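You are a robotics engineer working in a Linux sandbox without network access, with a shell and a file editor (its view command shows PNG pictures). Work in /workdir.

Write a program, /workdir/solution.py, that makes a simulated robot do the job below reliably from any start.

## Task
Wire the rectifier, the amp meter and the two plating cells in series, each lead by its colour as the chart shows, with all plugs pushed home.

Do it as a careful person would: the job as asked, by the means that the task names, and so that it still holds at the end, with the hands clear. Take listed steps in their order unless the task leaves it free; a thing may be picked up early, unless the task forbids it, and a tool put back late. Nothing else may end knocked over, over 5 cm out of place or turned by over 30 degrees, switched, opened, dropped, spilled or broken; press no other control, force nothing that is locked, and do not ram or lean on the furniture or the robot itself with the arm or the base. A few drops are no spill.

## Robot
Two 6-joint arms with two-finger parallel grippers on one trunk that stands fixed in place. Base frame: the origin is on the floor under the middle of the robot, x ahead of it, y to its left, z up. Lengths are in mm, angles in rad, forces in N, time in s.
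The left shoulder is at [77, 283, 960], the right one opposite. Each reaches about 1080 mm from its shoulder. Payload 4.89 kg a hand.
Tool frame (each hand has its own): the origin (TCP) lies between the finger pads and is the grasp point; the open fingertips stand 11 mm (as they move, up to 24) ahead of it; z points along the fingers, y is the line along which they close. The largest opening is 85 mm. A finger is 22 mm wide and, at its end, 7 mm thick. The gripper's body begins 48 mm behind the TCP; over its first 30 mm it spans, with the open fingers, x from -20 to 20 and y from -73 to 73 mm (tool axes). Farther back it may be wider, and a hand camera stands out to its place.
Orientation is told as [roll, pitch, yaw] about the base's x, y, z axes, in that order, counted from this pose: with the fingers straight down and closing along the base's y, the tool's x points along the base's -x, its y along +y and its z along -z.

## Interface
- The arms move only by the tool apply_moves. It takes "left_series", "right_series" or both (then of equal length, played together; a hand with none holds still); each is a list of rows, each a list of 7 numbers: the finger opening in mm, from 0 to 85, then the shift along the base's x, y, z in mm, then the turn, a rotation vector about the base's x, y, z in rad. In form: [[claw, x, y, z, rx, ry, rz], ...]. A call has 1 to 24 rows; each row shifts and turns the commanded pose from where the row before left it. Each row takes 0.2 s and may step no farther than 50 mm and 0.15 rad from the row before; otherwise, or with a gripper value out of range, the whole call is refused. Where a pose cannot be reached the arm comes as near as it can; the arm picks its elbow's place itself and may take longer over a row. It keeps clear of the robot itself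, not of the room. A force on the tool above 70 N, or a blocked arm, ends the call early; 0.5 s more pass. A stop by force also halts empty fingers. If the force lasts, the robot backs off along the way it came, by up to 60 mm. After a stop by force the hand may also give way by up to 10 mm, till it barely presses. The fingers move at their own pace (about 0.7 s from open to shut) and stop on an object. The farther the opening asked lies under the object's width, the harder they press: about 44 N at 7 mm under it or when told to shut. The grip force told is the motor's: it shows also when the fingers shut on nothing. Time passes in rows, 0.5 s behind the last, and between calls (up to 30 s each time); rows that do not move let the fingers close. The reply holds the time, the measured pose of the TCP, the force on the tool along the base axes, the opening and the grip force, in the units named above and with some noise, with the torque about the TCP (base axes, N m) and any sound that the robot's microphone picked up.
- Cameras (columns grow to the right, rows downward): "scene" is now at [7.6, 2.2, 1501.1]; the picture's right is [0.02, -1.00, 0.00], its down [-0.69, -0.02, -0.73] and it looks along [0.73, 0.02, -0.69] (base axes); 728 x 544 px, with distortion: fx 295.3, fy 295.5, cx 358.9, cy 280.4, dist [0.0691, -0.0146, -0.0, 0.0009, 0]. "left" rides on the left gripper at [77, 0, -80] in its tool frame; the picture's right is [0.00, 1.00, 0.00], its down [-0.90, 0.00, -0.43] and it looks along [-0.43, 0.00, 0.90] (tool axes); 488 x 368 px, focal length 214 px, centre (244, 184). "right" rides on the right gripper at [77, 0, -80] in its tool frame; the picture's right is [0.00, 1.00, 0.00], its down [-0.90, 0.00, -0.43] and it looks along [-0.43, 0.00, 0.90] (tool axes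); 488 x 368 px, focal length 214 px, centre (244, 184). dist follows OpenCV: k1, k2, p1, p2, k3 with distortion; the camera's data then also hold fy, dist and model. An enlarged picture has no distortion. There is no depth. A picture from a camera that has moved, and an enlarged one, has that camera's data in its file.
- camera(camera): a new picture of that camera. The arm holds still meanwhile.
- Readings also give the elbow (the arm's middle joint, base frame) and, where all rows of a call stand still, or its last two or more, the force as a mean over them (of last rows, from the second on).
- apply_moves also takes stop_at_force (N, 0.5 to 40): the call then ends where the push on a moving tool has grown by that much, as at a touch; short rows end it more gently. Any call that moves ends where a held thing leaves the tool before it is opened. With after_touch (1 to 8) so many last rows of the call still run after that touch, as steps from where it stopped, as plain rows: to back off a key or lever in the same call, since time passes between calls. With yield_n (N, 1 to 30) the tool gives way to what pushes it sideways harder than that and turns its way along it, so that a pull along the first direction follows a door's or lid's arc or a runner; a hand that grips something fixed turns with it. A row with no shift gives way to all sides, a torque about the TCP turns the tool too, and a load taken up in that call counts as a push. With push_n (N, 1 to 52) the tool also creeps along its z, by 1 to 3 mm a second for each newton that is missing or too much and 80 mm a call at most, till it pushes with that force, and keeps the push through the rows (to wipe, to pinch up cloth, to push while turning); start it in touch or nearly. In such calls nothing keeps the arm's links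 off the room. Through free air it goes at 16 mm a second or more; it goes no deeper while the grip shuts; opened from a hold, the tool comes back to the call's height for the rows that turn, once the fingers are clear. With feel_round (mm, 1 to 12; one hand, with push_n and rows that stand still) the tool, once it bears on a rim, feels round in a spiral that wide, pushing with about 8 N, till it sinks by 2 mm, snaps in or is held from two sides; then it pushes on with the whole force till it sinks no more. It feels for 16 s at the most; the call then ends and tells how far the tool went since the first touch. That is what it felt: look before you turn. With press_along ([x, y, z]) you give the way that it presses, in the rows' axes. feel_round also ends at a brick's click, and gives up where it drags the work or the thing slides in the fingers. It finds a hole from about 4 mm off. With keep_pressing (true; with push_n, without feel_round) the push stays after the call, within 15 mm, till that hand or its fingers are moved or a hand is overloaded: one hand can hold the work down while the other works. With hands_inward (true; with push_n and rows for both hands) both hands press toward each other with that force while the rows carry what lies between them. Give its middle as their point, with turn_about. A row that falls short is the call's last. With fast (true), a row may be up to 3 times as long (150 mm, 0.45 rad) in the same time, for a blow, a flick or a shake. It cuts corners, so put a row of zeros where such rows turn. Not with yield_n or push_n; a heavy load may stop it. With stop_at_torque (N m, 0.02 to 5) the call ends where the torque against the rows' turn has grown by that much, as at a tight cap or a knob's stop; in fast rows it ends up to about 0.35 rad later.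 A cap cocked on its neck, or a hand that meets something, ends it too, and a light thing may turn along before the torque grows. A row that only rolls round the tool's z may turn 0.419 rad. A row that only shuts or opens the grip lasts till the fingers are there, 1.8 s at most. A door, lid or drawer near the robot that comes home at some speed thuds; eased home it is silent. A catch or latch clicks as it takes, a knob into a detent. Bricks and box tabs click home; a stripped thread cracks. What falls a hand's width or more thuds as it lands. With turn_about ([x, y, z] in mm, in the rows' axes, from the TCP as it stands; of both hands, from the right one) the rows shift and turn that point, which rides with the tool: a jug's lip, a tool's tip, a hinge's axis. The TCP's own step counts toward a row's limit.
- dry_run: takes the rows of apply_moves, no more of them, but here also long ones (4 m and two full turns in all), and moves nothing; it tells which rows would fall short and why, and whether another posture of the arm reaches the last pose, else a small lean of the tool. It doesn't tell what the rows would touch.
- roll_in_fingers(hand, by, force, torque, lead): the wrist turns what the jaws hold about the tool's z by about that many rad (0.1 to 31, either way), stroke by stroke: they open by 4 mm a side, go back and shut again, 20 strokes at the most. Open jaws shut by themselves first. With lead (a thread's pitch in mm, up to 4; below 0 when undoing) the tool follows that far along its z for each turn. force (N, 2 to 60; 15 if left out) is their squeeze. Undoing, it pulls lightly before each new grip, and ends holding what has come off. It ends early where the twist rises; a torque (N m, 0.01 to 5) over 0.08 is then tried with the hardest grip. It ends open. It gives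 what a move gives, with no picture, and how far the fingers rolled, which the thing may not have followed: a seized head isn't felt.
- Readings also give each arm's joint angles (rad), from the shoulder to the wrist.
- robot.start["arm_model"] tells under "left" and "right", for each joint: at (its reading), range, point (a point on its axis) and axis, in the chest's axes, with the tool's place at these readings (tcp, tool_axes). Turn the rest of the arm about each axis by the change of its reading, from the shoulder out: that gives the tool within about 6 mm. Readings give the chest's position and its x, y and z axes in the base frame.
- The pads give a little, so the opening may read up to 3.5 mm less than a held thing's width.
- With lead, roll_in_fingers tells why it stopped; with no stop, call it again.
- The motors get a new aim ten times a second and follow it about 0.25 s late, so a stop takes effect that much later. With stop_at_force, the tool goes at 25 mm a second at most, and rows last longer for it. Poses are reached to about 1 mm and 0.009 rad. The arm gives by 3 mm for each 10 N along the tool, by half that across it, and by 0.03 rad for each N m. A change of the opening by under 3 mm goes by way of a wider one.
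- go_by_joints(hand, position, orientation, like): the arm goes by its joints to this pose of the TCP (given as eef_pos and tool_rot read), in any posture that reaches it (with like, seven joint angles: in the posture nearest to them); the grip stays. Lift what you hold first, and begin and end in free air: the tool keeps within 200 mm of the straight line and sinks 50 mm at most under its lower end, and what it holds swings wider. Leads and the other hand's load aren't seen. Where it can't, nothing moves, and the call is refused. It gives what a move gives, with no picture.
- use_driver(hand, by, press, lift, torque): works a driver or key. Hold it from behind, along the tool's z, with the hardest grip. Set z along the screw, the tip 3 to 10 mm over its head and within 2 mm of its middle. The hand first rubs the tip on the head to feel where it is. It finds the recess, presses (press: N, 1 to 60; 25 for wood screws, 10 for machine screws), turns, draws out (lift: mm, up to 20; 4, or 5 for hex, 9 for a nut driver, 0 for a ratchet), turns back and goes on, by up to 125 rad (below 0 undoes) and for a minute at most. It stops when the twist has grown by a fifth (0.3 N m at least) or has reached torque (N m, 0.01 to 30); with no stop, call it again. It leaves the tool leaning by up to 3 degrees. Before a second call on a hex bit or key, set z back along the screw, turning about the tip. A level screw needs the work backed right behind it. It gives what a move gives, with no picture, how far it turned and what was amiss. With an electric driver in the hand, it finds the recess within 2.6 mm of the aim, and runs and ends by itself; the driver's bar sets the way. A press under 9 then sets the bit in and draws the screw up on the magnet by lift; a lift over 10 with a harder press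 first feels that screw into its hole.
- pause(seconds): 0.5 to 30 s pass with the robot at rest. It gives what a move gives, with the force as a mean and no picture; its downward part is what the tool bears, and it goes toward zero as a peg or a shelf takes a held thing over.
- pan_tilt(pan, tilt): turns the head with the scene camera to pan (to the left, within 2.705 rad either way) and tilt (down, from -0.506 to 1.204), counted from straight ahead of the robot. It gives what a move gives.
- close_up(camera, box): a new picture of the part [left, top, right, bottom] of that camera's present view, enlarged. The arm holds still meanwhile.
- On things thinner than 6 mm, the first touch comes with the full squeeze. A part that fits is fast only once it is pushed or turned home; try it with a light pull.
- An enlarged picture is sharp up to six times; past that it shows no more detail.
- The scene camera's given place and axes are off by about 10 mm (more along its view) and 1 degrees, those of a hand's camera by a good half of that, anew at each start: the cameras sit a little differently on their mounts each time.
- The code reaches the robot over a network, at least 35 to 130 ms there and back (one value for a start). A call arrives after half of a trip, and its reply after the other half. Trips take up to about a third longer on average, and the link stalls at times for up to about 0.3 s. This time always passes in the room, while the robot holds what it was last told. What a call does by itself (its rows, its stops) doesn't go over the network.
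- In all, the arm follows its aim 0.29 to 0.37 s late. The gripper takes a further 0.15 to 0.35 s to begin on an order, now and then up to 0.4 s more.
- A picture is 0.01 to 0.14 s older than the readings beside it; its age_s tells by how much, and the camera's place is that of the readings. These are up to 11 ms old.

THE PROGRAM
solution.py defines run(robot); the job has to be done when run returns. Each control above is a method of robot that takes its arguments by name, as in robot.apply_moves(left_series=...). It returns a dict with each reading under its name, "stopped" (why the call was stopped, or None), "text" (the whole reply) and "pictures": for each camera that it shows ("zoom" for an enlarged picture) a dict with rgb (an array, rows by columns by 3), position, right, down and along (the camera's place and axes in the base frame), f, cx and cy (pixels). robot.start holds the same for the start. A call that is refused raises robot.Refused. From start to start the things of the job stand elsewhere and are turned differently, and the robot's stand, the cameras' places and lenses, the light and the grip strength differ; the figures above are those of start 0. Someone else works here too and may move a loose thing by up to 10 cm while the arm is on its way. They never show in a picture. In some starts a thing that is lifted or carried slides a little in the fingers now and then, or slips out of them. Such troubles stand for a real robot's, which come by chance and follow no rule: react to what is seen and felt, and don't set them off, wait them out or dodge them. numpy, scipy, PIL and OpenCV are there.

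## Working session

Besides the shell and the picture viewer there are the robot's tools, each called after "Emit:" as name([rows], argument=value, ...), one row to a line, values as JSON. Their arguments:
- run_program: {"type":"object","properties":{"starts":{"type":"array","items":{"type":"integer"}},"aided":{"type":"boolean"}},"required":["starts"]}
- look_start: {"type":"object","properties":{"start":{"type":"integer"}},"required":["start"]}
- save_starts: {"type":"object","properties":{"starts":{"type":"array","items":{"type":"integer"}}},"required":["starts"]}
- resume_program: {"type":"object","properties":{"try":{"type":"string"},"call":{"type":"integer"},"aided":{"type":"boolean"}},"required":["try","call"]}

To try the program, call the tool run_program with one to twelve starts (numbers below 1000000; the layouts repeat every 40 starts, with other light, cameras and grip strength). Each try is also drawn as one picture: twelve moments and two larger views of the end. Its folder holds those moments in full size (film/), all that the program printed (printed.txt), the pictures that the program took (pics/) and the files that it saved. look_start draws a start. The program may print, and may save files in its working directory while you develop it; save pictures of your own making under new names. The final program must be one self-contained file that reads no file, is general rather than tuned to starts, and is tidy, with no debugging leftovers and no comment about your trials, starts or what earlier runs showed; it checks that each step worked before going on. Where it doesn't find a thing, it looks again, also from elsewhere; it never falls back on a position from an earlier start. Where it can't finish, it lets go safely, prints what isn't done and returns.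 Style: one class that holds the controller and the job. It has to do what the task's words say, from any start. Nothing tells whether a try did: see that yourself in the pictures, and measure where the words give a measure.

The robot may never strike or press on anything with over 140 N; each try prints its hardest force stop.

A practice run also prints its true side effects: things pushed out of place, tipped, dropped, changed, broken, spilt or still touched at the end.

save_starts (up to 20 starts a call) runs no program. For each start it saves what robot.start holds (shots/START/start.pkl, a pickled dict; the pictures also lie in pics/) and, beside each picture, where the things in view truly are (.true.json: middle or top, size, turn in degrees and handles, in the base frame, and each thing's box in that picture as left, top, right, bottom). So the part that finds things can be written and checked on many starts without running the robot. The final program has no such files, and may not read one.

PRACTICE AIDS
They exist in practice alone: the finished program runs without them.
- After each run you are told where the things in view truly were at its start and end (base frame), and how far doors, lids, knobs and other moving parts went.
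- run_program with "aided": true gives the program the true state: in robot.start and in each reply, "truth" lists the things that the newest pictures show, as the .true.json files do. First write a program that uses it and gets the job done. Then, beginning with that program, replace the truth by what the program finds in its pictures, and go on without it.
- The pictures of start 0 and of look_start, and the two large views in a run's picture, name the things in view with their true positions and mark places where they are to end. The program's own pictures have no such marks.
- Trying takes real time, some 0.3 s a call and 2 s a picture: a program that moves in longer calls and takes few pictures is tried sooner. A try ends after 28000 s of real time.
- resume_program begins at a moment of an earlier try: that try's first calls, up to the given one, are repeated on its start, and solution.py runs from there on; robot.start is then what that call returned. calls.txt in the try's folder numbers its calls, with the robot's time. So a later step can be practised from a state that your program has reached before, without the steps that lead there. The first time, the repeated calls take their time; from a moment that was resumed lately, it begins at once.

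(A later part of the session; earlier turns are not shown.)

View /workdir/dev/m0.png

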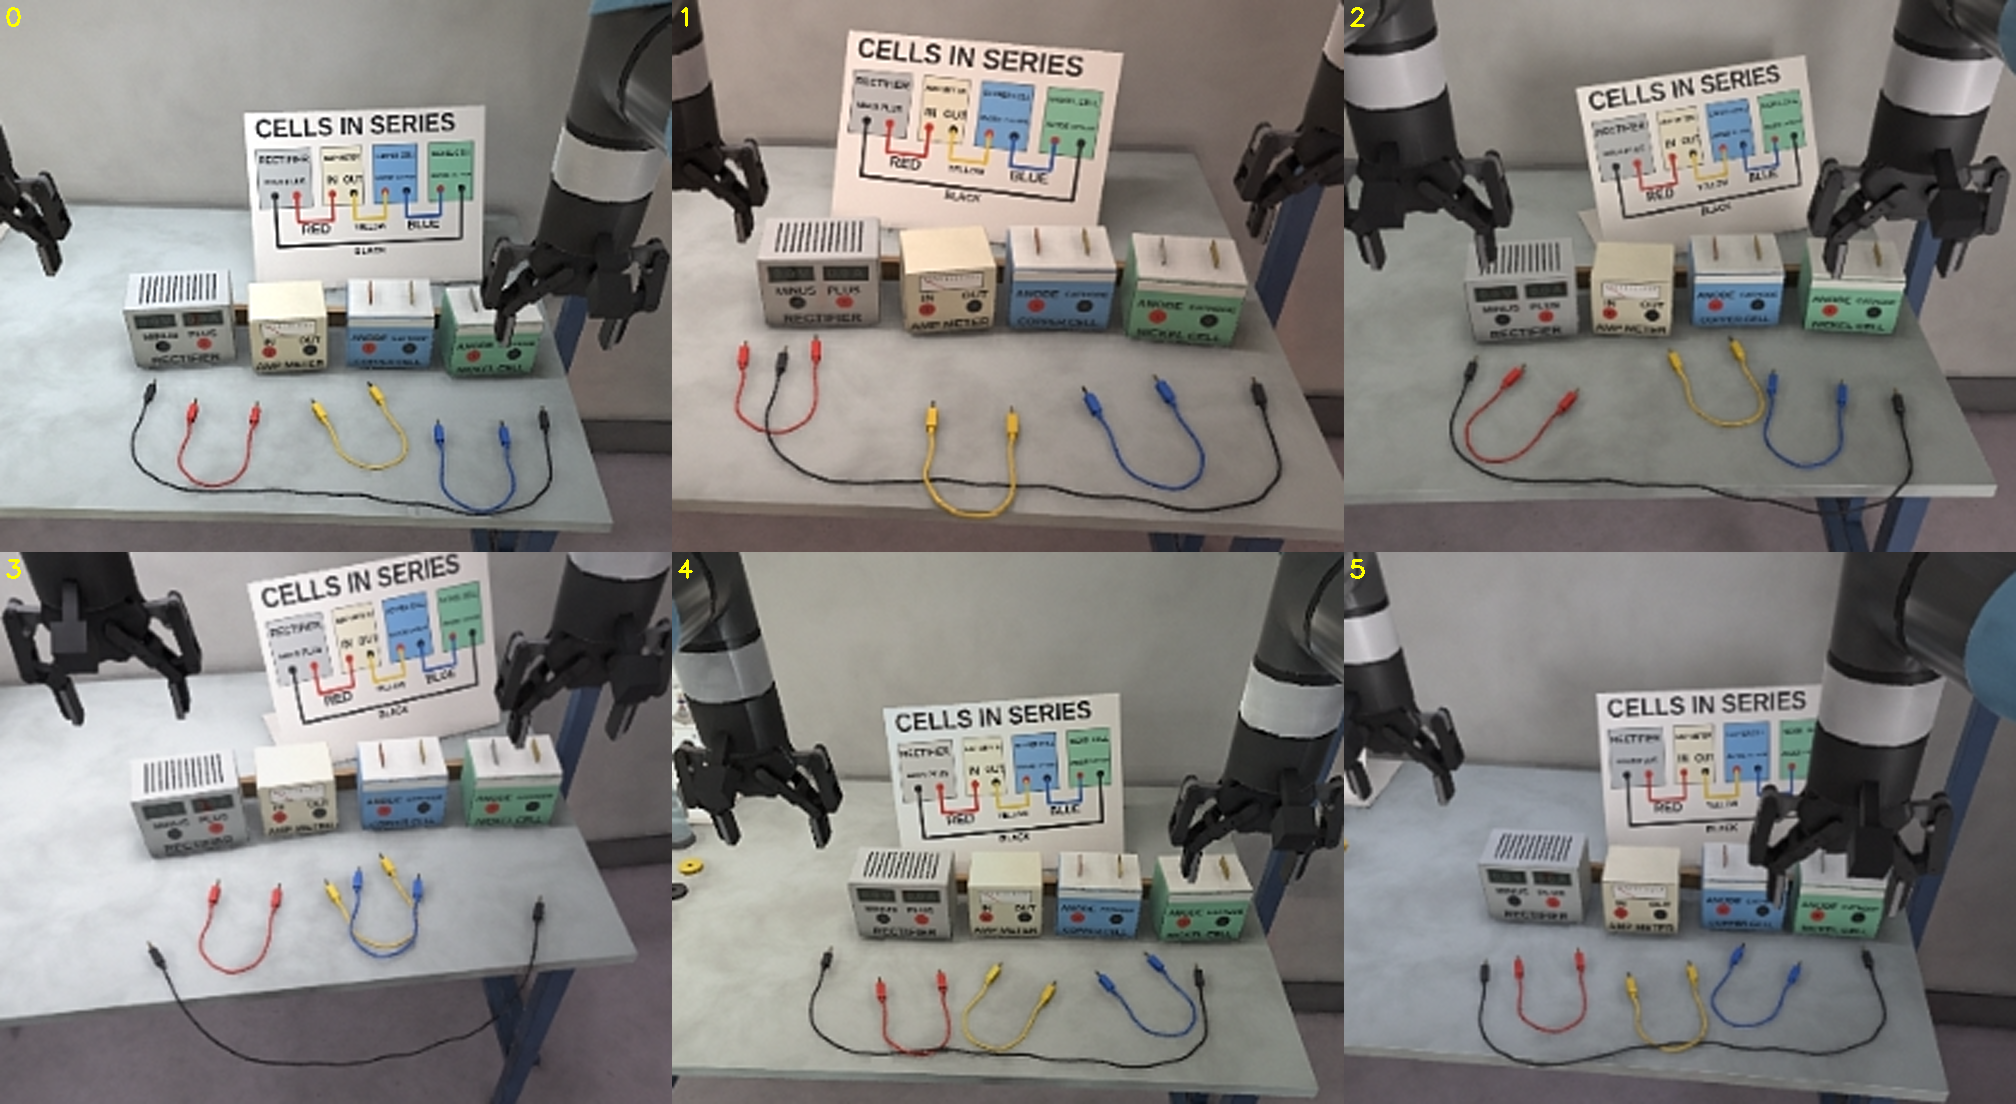

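View /workdir/dev/m1.png

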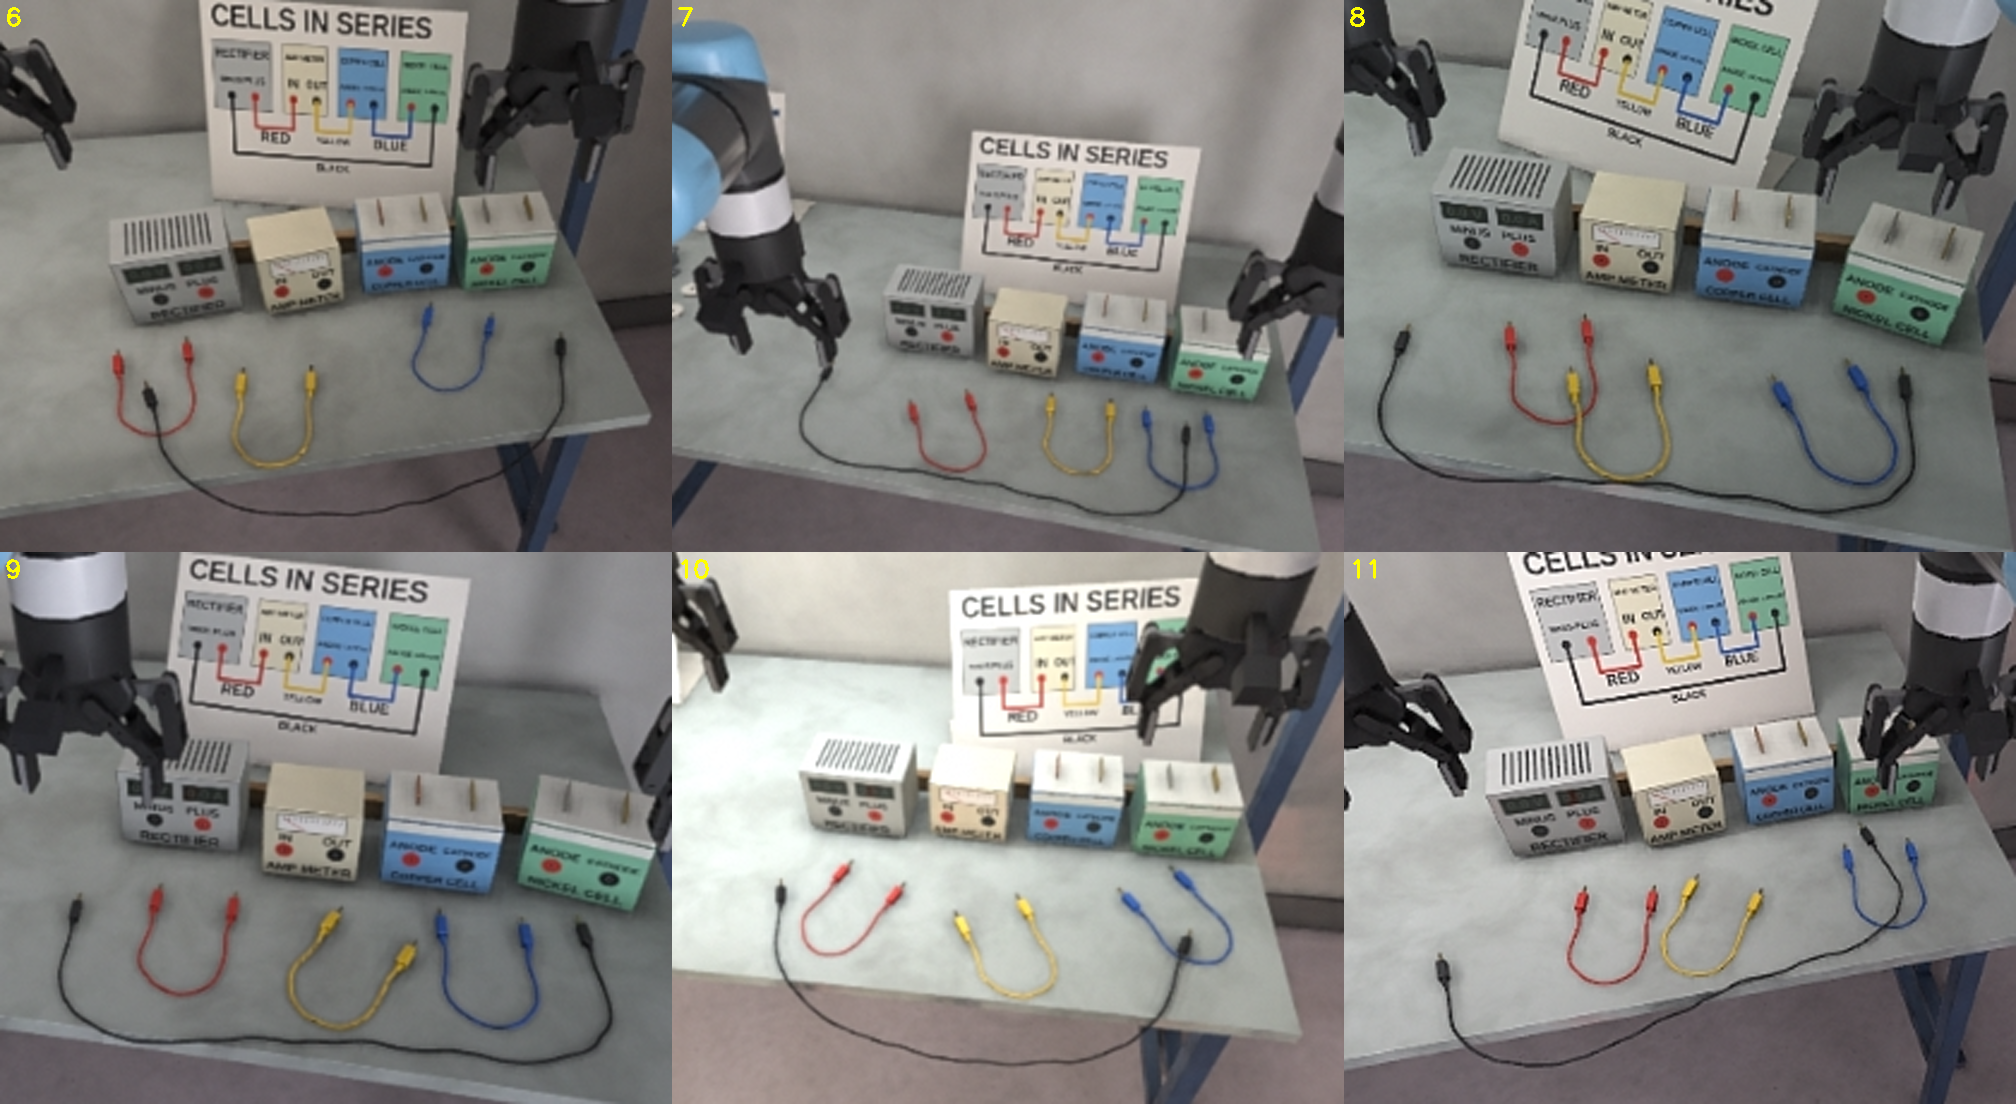

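View /workdir/dev/m2.png

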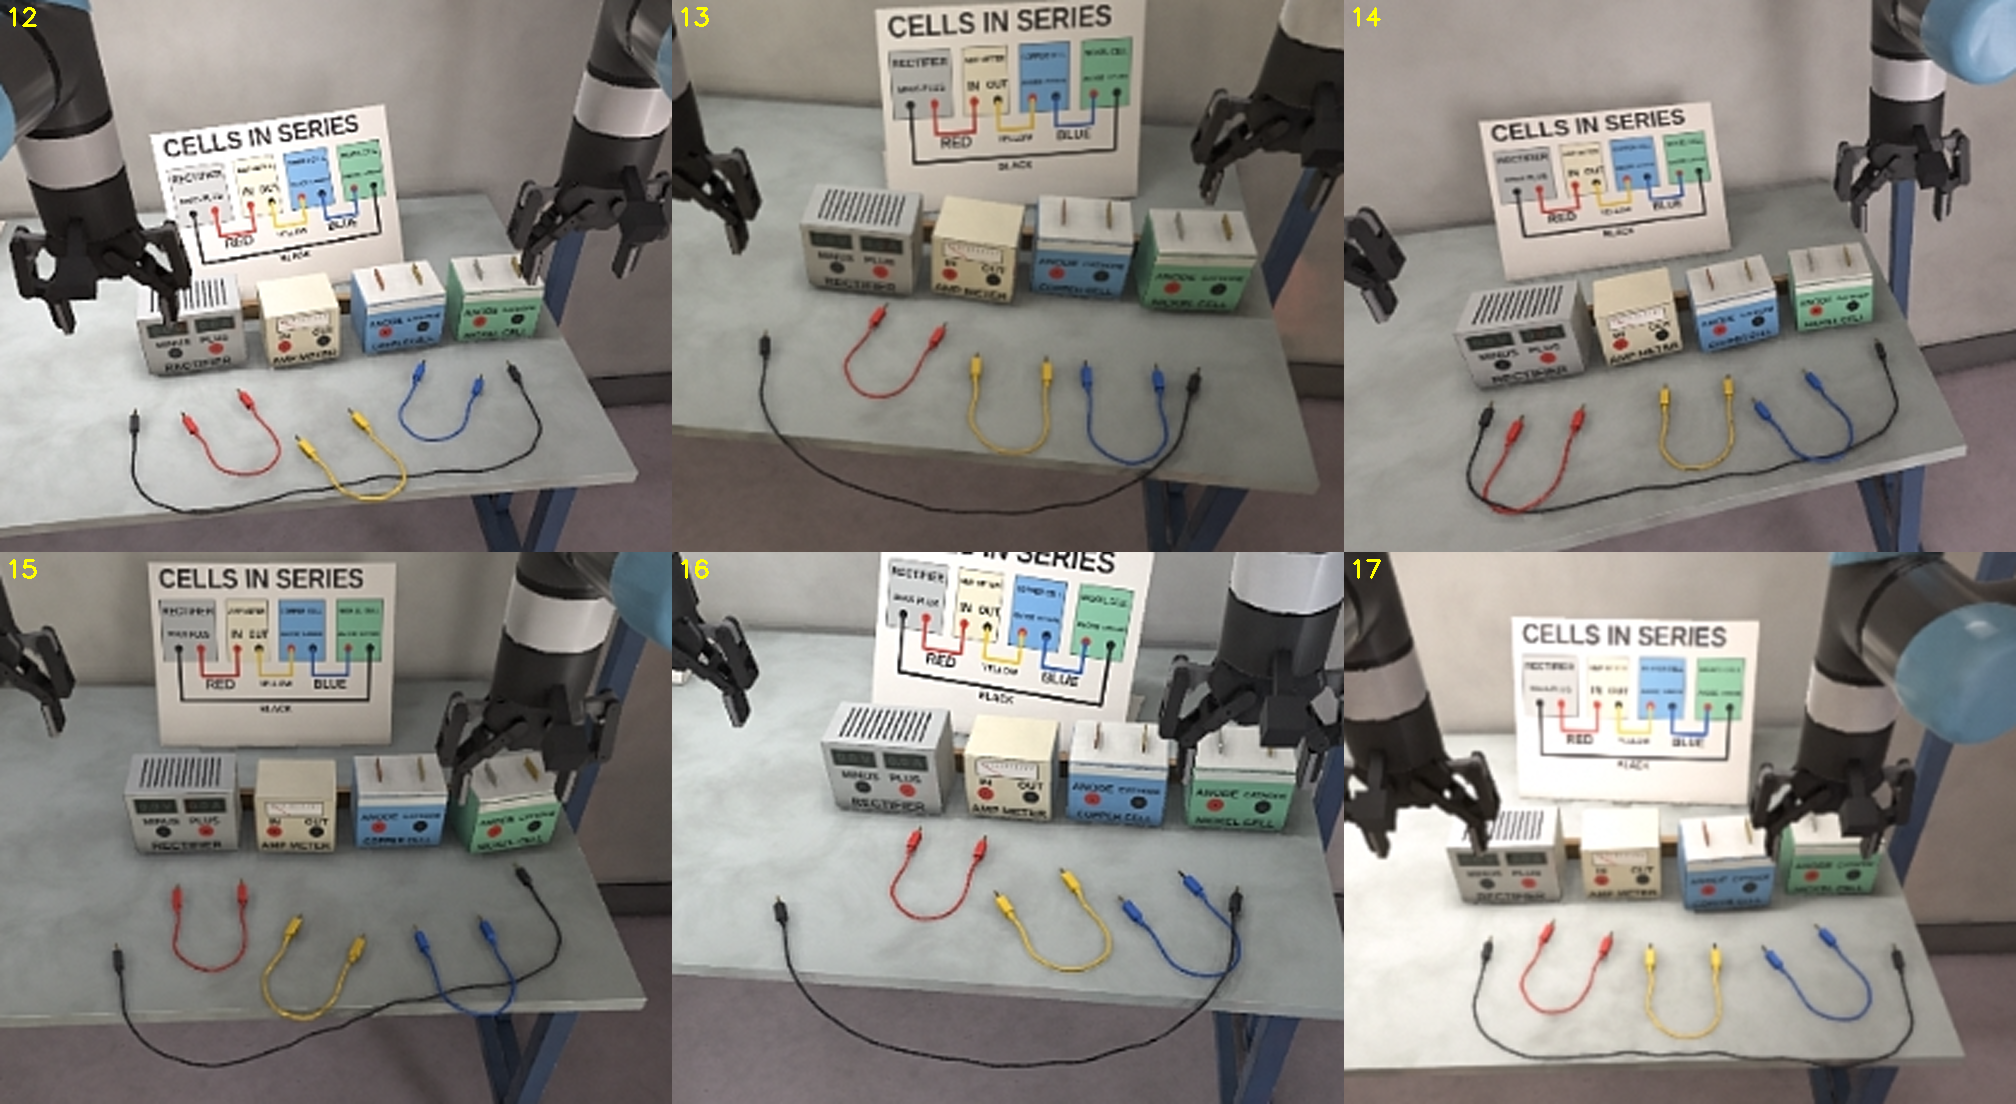

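```bash
cd /workdir; cat > dev/base.py <<'E'
import numpy as np, cv2, pickle
from scipy.spatial.transform import Rotation as Rot
R0=np.diag([-1.,1,-1])
def ori(yaw=0,tilt=0,roll=0):
    return Rot.from_euler('xyz',[roll,-tilt,yaw]).as_matrix()@R0
class B:
    def __init__(s,robot):
        s.r=robot; s.st=robot.start; s.claw={h:min(85,s.st[h+'_finger_gap']) for h in('left','right')}; s.log=[]
    def pose(s,h):
        return np.array(s.st[h+'_eef_pos']),Rot.from_euler('xyz',s.st[h+'_tool_rot']).as_matrix()@R0
    def upd(s,r):
        s.st={**s.st,**r}; return r
    def move(s,h,p=None,R=None,claw=None,step=45,hold=0,**kw):
        p0,Ra=s.pose(h)
        if claw is not None: s.claw[h]=claw
        d=np.zeros(3) if p is None else np.array(p,float)-p0
        w=np.zeros(3) if R is None else Rot.from_matrix(R@Ra.T).as_rotvec()
        n=max(1,int(np.ceil(max(np.linalg.norm(d)/step,np.linalg.norm(w)/.14))))
        rows=[[s.claw[h],*map(float,d/n),*map(float,w/n)]]*n+[[s.claw[h],0,0,0,0,0,0]]*hold
        for k in range(0,len(rows),24):
            r=s.upd(s.r.apply_moves(**{h+'_series':rows[k:k+24]},**kw))
            if r['stopped']: print('STOP',r['stopped']); break
        return r
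    def pic(s,c,box=None,tag=''):
        r=s.r.camera(camera=c) if box is None else s.r.close_up(camera=c,box=box)
        s.upd(r)
        p=r['pictures'][c if box is None else 'zoom']
        s.log.append(dict(tag=tag,cam=c,box=box,pic=p,st={k:v for k,v in s.st.items() if k not in('pictures','arm_model')}))
        return p
    def save(s,n='log.pkl'):
        pickle.dump(s.log,open(n,'wb'))
E
cat dev/base.py > solution.py; cat >> solution.py <<'E'
def run(robot):
    b=B(robot)
    print(robot.start.get('truth'))
    r=b.move('left',[620,480,1050])
    print(r['text'],r.keys(),r['pictures'].keys())
    r=b.move('right',[560,-450,1050])
    p=b.pic('scene',[260,140,470,340]); print({k:(v if k!='rgb' else v.shape) for k,v in p.items()})
    print(b.st.get('truth'))
    b.move('right',[740,-134,850],ori(0,.5))
    b.pic('right'); print(b.st['text']); print(b.st.get('truth'))
    b.move('right',[740,-134,790],ori(0,.5),claw=40)
    b.pic('right')
    p=b.pic('right',[164,140,324,260]); print({k:(v if k!='rgb' else v.shape) for k,v in p.items()})
    b.move('right',[820,-100,800],ori(0,.5),claw=12,hold=3)
    b.pic('right')
    b.pic('right',[164,100,324,220])
    b.pic('scene',[340,200,460,320])
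    b.move('left',[820,120,850],ori(-1.57,.6))
    b.pic('left')
    b.save()
E
```

```text
(no output)
```

Emit:
run_program(starts=[0], aided=true)

```text
start 0: the program ran to its end; ended at 13 s after 14 calls; force stops 1, the hardest at 70 N; side effects: cells meter is still touched; picture: runs/003_start0/film.png
truly, at the start (base frame, mm): red lead middle [675.0, 189.0, 743.0]; red plug middle [766.0, 234.0, 746.0], turned -92.0 degrees; red plug middle [763.0, 139.0, 746.0], turned -92.0 degrees; yellow lead middle [712.0, -37.0, 743.0]; yellow plug middle [774.0, 44.0, 746.0], turned -66.0 degrees; yellow plug middle [814.0, -43.0, 746.0], turned -66.0 degrees; blue lead middle [644.0, -181.0, 743.0]; blue plug middle [733.0, -134.0, 746.0], turned -90.0 degrees; blue plug middle [733.0, -229.0, 746.0], turned -90.0 degrees; black lead middle [641.0, 16.0, 742.0]; black plug middle [808.0, 306.0, 746.0], turned -94.0 degrees; black plug middle [768.0, -293.0, 746.0], turned -94.0 degrees; rectifier middle [925.0, 269.0, 799.0], turned -82.0 degrees
truly, at the end (base frame, mm): red lead middle [675.0, 189.0, 743.0]; red plug middle [766.0, 234.0, 746.0], turned -92.0 degrees; red plug middle [763.0, 139.0, 746.0], turned -92.0 degrees; yellow lead middle [712.0, -37.0, 743.0]; yellow plug middle [774.0, 44.0, 746.0], turned -66.0 degrees; yellow plug middle [814.0, -43.0, 746.0], turned -66.0 degrees; blue lead middle [644.0, -181.0, 743.0]; blue plug middle [733.0, -134.0, 746.0], turned -90.0 degrees; blue plug middle [733.0, -229.0, 746.0], turned -90.0 degrees; black lead middle [641.0, 16.0, 742.0]; black plug middle [808.0, 306.0, 746.0], turned -94.0 degrees; black plug middle [768.0, -293.0, 746.0], turned -94.0 degrees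; copper cell middle [929.0, -63.0, 801.0], turned -89.0 degrees; amp meter middle [916.0, 99.0, 794.0], turned -83.0 degrees; nickel cell middle [917.0, -221.0, 801.0], turned -84.0 degrees; rectifier middle [925.0, 269.0, 799.0], turned -82.0 degrees
g', 'centre': [763.0, 139.0, 746.0], 'size': [12.0, 12.0, 56.0], 'yaw': -92.0, 'tilt': 90, 'foot_top_z': [740.0, 752.0]}, {'name': 'yellow lead', 'centre': [712.0, -37.0, 743.0], 'corners': [[790.0, -54.0, 746.0], [750.0, 33.0, 746.0], [669.0, -23.0, 742.0], [692.0, -82.0, 742.0]], 'top_z': 746.0}, {'name': 'yellow plug', 'centre': [774.0, 44.0, 746.0], 'size': [12.0, 12.0, 56.0], 'yaw': -66.0, 'tilt': 90, 'foot_top_z': [740.0, 752.0]}, {'name': 'yellow plug', 'centre': [814.0, -43.0, 746.0], 'size': [12.0, 12.0, 56.0], 'yaw': -66.0, 'tilt': 90, 'foot_top_z': [740.0, 752.0]}, {'name': 'blue lead', 'centre': [644.0, -181.0, 743.0], 'corners': [[707.0, -229.0, 746.0], [707.0, -134.0, 746.0], [614.0, -144.0, 742.0], [609.0, -210.0, 742.0]], 'top_z': 746.0}, {'name': 'blue plug', 'centre': [733.0, -134.0, 746.0], 'size': [12.0, 12.0, 56.0], 'yaw': -90.0, 'tilt': 90, 'foot_top_z': [740.0, 752.0]}, {'name': 'blue plug', 'centre': [733.0, -229.0, 746.0], 'size': [12.0, 12.0, 56.0], 'yaw': -90.0, 'tilt': 90, 'foot_top_z': [740.0, 752.0]}, {'name': 'black lead', 'centre': [641.0, 16.0, 742.0], 'corners': [[782.0, 307.0, 746.0], [658.0, 289.0, 742.0], [613.0, -250.0, 742.0], [742.0, -291.0, 746.0]], 'top_z': 746.0}, {'name': 'black plug', 'centre': [808.0, 306.0, 746.0], 'size': [12.0, 12.0, 56.0], 'yaw': -94.0, 'tilt': 90, 'foot_top_z': [740.0, 752.0]}, {'name': 'black plug', 'centre': [768.0, -293.0, 746.0], 'size': [12.0, 12.0, 56.0], 'yaw': -94.0, 'tilt': 90, 'foot_top_z': [740.0, 752.0]}, {'name': 'nickel cell', 'centre': [917.0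, -221.0, 801.0], 'size': [135.0, 100.0, 123.0], 'yaw': -84.0, 'tilt': 0, 'foot_top_z': [740.0, 863.0]}, {'name': 'copper cell', 'centre': [929.0, -63.0, 801.0], 'size': [135.0, 100.0, 123.0], 'yaw': -89.0, 'tilt': 0, 'foot_top_z': [740.0, 863.0]}, {'name': 'amp meter', 'centre': [916.0, 99.0, 794.0], 'size': [120.0, 100.0, 108.0], 'yaw': -83.0, 'tilt': 0, 'foot_top_z': [740.0, 848.0]}, {'name': 'rectifier', 'centre': [925.0, 269.0, 799.0], 'size': [160.0, 100.0, 118.0], 'yaw': -82.0, 'tilt': 0, 'foot_top_z': [740.0, 858.0]}]
{'position': array([ 635.6, -133.6,  823.8]), 'right': array([0.0041, 1.    , 0.0013]), 'down': array([ 0.5825, -0.0034,  0.8128]), 'along': array([ 0.8128, -0.0025, -0.5825]), 'f': 653.6, 'cx': 244.0, 'cy': 135.2, 'age_s': 0.106, 'rgb': (368, 488, 3)}
STOP stopped in row 12 (left hand): the force on the tool passed its limit at 70 N (the readings are from after the stop); the commanded pose is now the measured one
```

View /workdir/runs/003_start0/film.png

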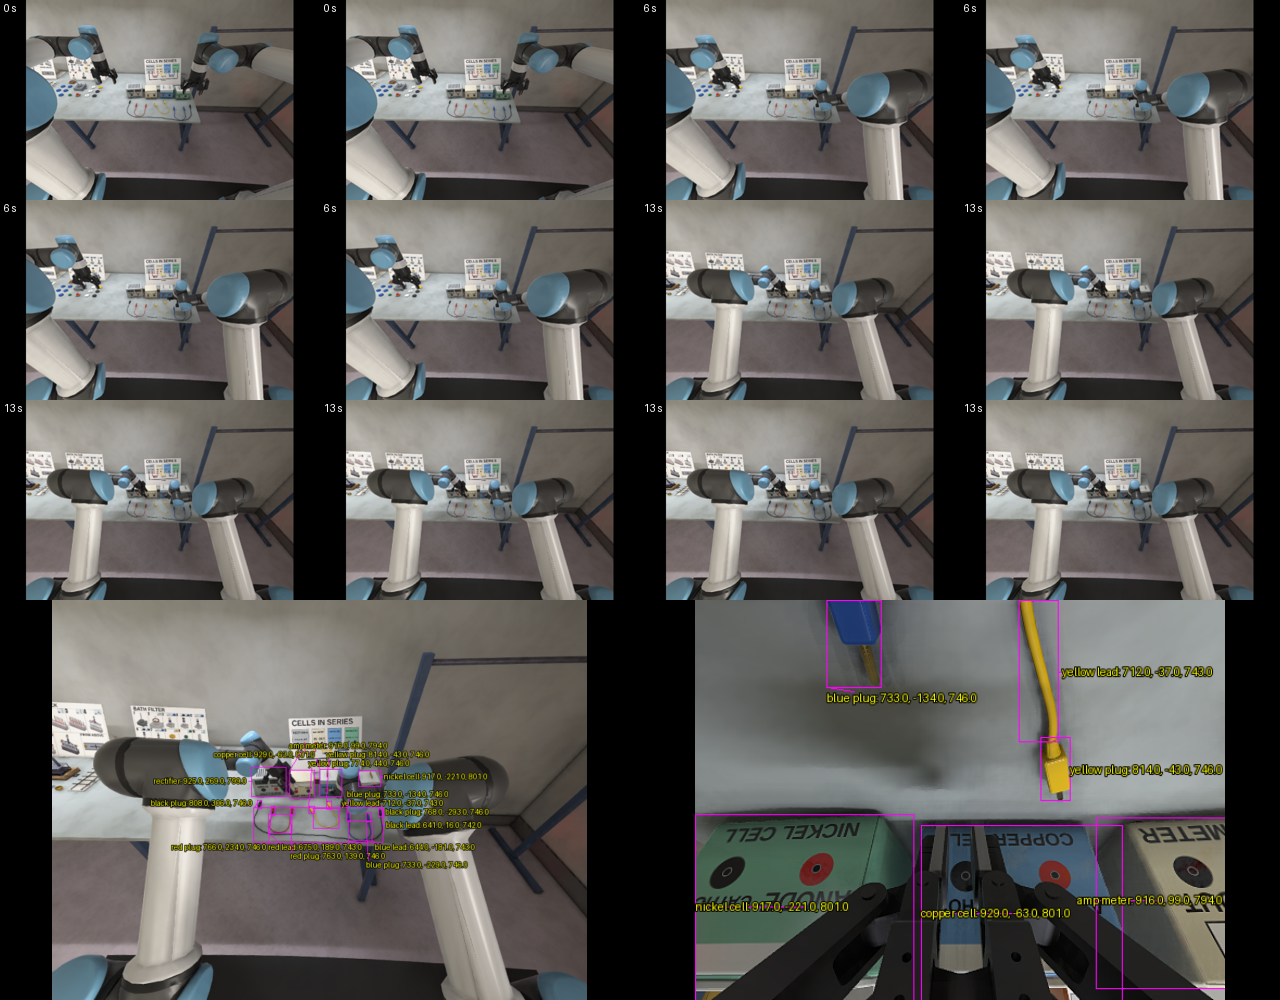

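```bash
cd /workdir; ls -R runs/003_start0; cat runs/003_start0/calls.txt | cut -c1-200; cut -c1-900 runs/003_start0/printed.txt | grep -v "^\[{"
```

```text
runs/003_start0:
calls.txt
film
film.png
log.pkl
pics
printed.txt
solution.py

runs/003_start0/film:
00_0s.png
01_0s.png
02_6s.png
03_6s.png
04_6s.png
05_6s.png
06_13s.png
07_13s.png
08_13s.png
09_13s.png
10_13s.png
11_13s.png

runs/003_start0/pics:
000_left.json
000_left.png
000_right.json
000_right.png
000_scene.json
000_scene.png
003_zoom.json
003_zoom.png
006_right.json
006_right.png
008_right.json
008_right.png
009_zoom.json
009_zoom.png
011_right.json
011_right.png
012_zoom.json
012_zoom.png
013_zoom.json
013_zoom.png
016_left.json
016_left.png
1 1.3 s apply_moves
2 3.2 s apply_moves
3 3.3 s close_up
4 6.0 s apply_moves
5 6.1 s camera
6 7.8 s apply_moves
7 7.9 s camera
8 8.0 s close_up
9 9.7 s apply_moves
10 9.8 s camera
11 9.9 s close_up
12 10.0 s close_up
13 13.3 s apply_moves
14 13.4 s camera
t: 1.3
left_eef_pos: [620.1, 479.5, 1050.0]
left_tool_rot: [-0.004, 0.0, 0.0]
left_contact_force: [0.1, -0.1, 0.9]
left_moment: [-0.01, 0.03, 0.01]
left_finger_gap: 85.0
left_gripper_force: 0.1
left_joint angles: [-0.347, 0.154, 0.0, 1.642, 1.796, 1.567, -0.347]
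left_elbow: [124.1, 436.8, 1378.6]
right_eef_pos: [528.8, -186.0, 1094.6]
right_tool_rot: [0.0, 0.0, 0.0]
right_contact_force: [0.4, -0.6, -0.6]
right_moment: [0.0, -0.02, 0.0]
right_finger_gap: 85.1
right_gripper_force: 0.0
right_joint angles: [0.204, 0.042, 0.0, 1.653, 1.693, 1.571, 0.204]
right_elbow: [75.6, -413.1, 1386.0]
left joints allow a turn about the tool's z of: [2.618, -3.316]
chest position: [0.0, -0.1, 960.1]
chest axes: [[1.0, 0.0001, 0.0001], [-0.0001, 1.0, 0.0001], [-0.0001, -0.0001, 1.0]]
head pan, tilt: [0.024, 0.756] dict_keys(['stopped', 'text', 't', 'left_eef_pos', 'left_tool_rot', 'left_contact_force', 'left_moment', 'left_finger_gap', 'left_gripper_force', 'left_joint angles', 'left_elbow', 'right_eef_pos', 'right_tool_rot', 'right_contact_force', 'right_moment', 'right_finger_gap', 'right_gripper_force', 'right_joint angles', 'right_elbow', "left joints allow a turn about the tool's z of", 'chest position', 'chest axes', 'head pan, tilt', 'truth', 'pictures']) dict_keys([])
{'position': array([   7.7,    1.9, 1501.1]), 'right': array([ 2.380e-02, -9.997e-01, -2.000e-04]), 'down': array([-0.6858, -0.0162, -0.7276]), 'along': array([ 0.7274,  0.0175, -0.686 ]), 'f': 811.0, 'cx': 347.8, 'cy': 379.7, 'age_s': 0.125, 'rgb': (543, 728, 3)}
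taken
{'position': array([ 635.6, -133.6,  823.8]), 'right': array([0.0041, 1.    , 0.0013]), 'down': array([ 0.5825, -0.0034,  0.8128]), 'along': array([ 0.8128, -0.0025, -0.5825]), 'f': 653.6, 'cx': 244.0, 'cy': 135.2, 'age_s': 0.106, 'rgb': (368, 488, 3)}
STOP stopped in row 12 (left hand): the force on the tool passed its limit at 70 N (the readings are from after the stop); the commanded pose is now the measured one
```

```bash
cd /workdir; cat > dev/grid.py <<'E'
import cv2,sys,numpy as np
out=sys.argv[1]; nc=int(sys.argv[2]); sc=float(sys.argv[3]); fs=sys.argv[4:]
W,H=int(488*sc),int(368*sc)
ims=[]
for f in fs:
    im=cv2.imread(f); k=min(W/im.shape[1],H/im.shape[0]); im=cv2.resize(im,None,fx=k,fy=k,interpolation=cv2.INTER_CUBIC if k>1 else cv2.INTER_AREA)
    c=np.zeros((H,W,3),np.uint8); c[:im.shape[0],:im.shape[1]]=im[:H,:W]; cv2.putText(c,f.split('/')[-1][:-4],(4,14),0,.5,(255,0,255),1); ims.append(c)
while len(ims)%nc: ims.append(ims[0]*0)
cv2.imwrite(out,np.vstack([np.hstack(ims[k:k+nc]) for k in range(0,len(ims),nc)]))
E
P=runs/003_start0/pics; python3 dev/grid.py dev/g.png 3 1.3 $P/003_zoom.png $P/006_right.png $P/008_right.png $P/009_zoom.png $P/011_right.png $P/012_zoom.png
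```

```text
(no output)
```

View /workdir/dev/g.png

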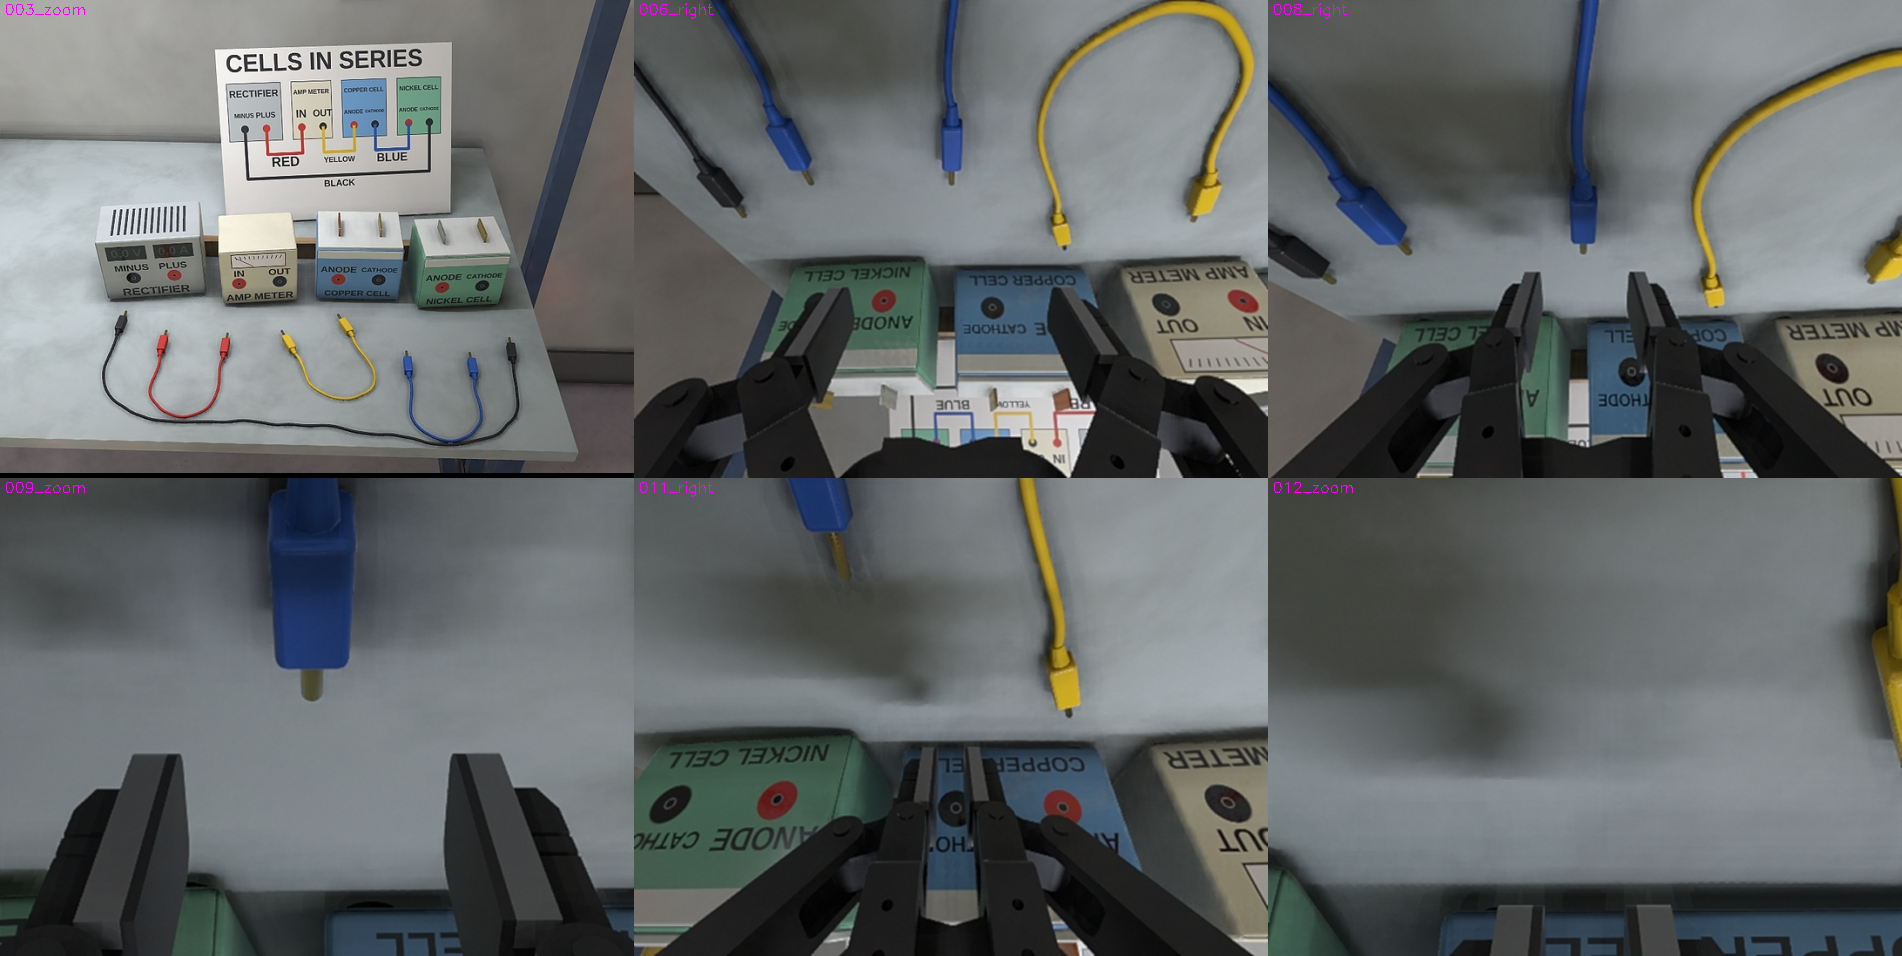

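```bash
cd /workdir; cat dev/base.py > solution.py; cat >> solution.py <<'E'
def run(robot):
    b=B(robot)
    b.move('right',[560,-450,1050])
    for h,ys in (('left',(300,140)),('right',(-20,-190))):
        for y in ys:
            for x,z,yaw,t in ((700,930,0,.5),(690,930,.5,.6),(690,930,-.5,.6),(780,930,0,.15),(690,880,0,.85)):
                b.move(h,[x,y,z],ori(yaw,t),hold=2)
                b.pic(h,tag='survey')
        b.move(h,[700,ys[1],830],ori(0,.8),hold=2)
        b.pic(h,tag='survey')
        b.pic(h,[164,120,324,240],tag='z')
        b.move(h,[620,480 if h=='left' else -450,1050],ori())
    b.save()
E
```

```text
(no output)
```

Emit:
run_program(starts=[8], aided=true)

```text
start 8: the program ran to its end; ended at 58 s after 49 calls; force stops 0; side effects: none; picture: runs/004_start8/film.png
truly, at the start (base frame, mm): red lead middle [598.0, 195.0, 743.0]; red plug middle [668.0, 268.0, 746.0], turned -72.0 degrees; red plug middle [697.0, 177.0, 746.0], turned -72.0 degrees; yellow lead middle [538.0, 102.0, 743.0]; yellow plug middle [609.0, 175.0, 746.0], turned -72.0 degrees; yellow plug middle [638.0, 84.0, 746.0], turned -72.0 degrees; blue lead middle [582.0, -145.0, 743.0]; blue plug middle [642.0, -64.0, 746.0], turned -64.0 degrees; blue plug middle [683.0, -149.0, 746.0], turned -64.0 degrees; black lead middle [513.0, 86.0, 741.0]; black plug middle [638.0, 395.0, 746.0], turned -86.0 degrees; black plug middle [680.0, -203.0, 746.0], turned -86.0 degrees; rectifier middle [835.0, 315.0, 799.0], turned -90.0 degrees; nickel cell middle [817.0, -196.0, 801.0], turned -106.0 degrees; copper cell middle [835.0, -13.0, 801.0], turned -90.0 degrees; amp meter middle [833.0, 143.0, 794.0], turned -91.0 degrees
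truly, at the end (base frame, mm): red lead middle [598.0, 195.0, 743.0]; red plug middle [668.0, 268.0, 746.0], turned -72.0 degrees; red plug middle [697.0, 177.0, 746.0], turned -72.0 degrees; yellow lead middle [538.0, 102.0, 743.0]; yellow plug middle [609.0, 175.0, 746.0], turned -72.0 degrees; yellow plug middle [638.0, 84.0, 746.0], turned -72.0 degrees; blue lead middle [582.0, -145.0, 743.0]; blue plug middle [642.0, -64.0, 746.0], turned -64.0 degrees; blue plug middle [683.0, -149.0, 746.0], turned -64.0 degrees; black lead middle [513.0, 86.0, 741.0]; black plug middle [638.0, 395.0, 746.0], turned -86.0 degrees; black plug middle [680.0, -203.0, 746.0], turned -86.0 degrees; rectifier middle [835.0, 315.0, 799.0], turned -90.0 degrees; nickel cell middle [817.0, -196.0, 801.0], turned -106.0 degrees; carbon pad middle [790.0, 745.0, 744.0], turned -90.0 degrees
```

```bash
cd /workdir; P=runs/004_start8/pics; python3 dev/grid.py dev/g.png 4 1 $(ls $P/*.png | grep -v /000_ | head -12)
```

```text
(no output)
```

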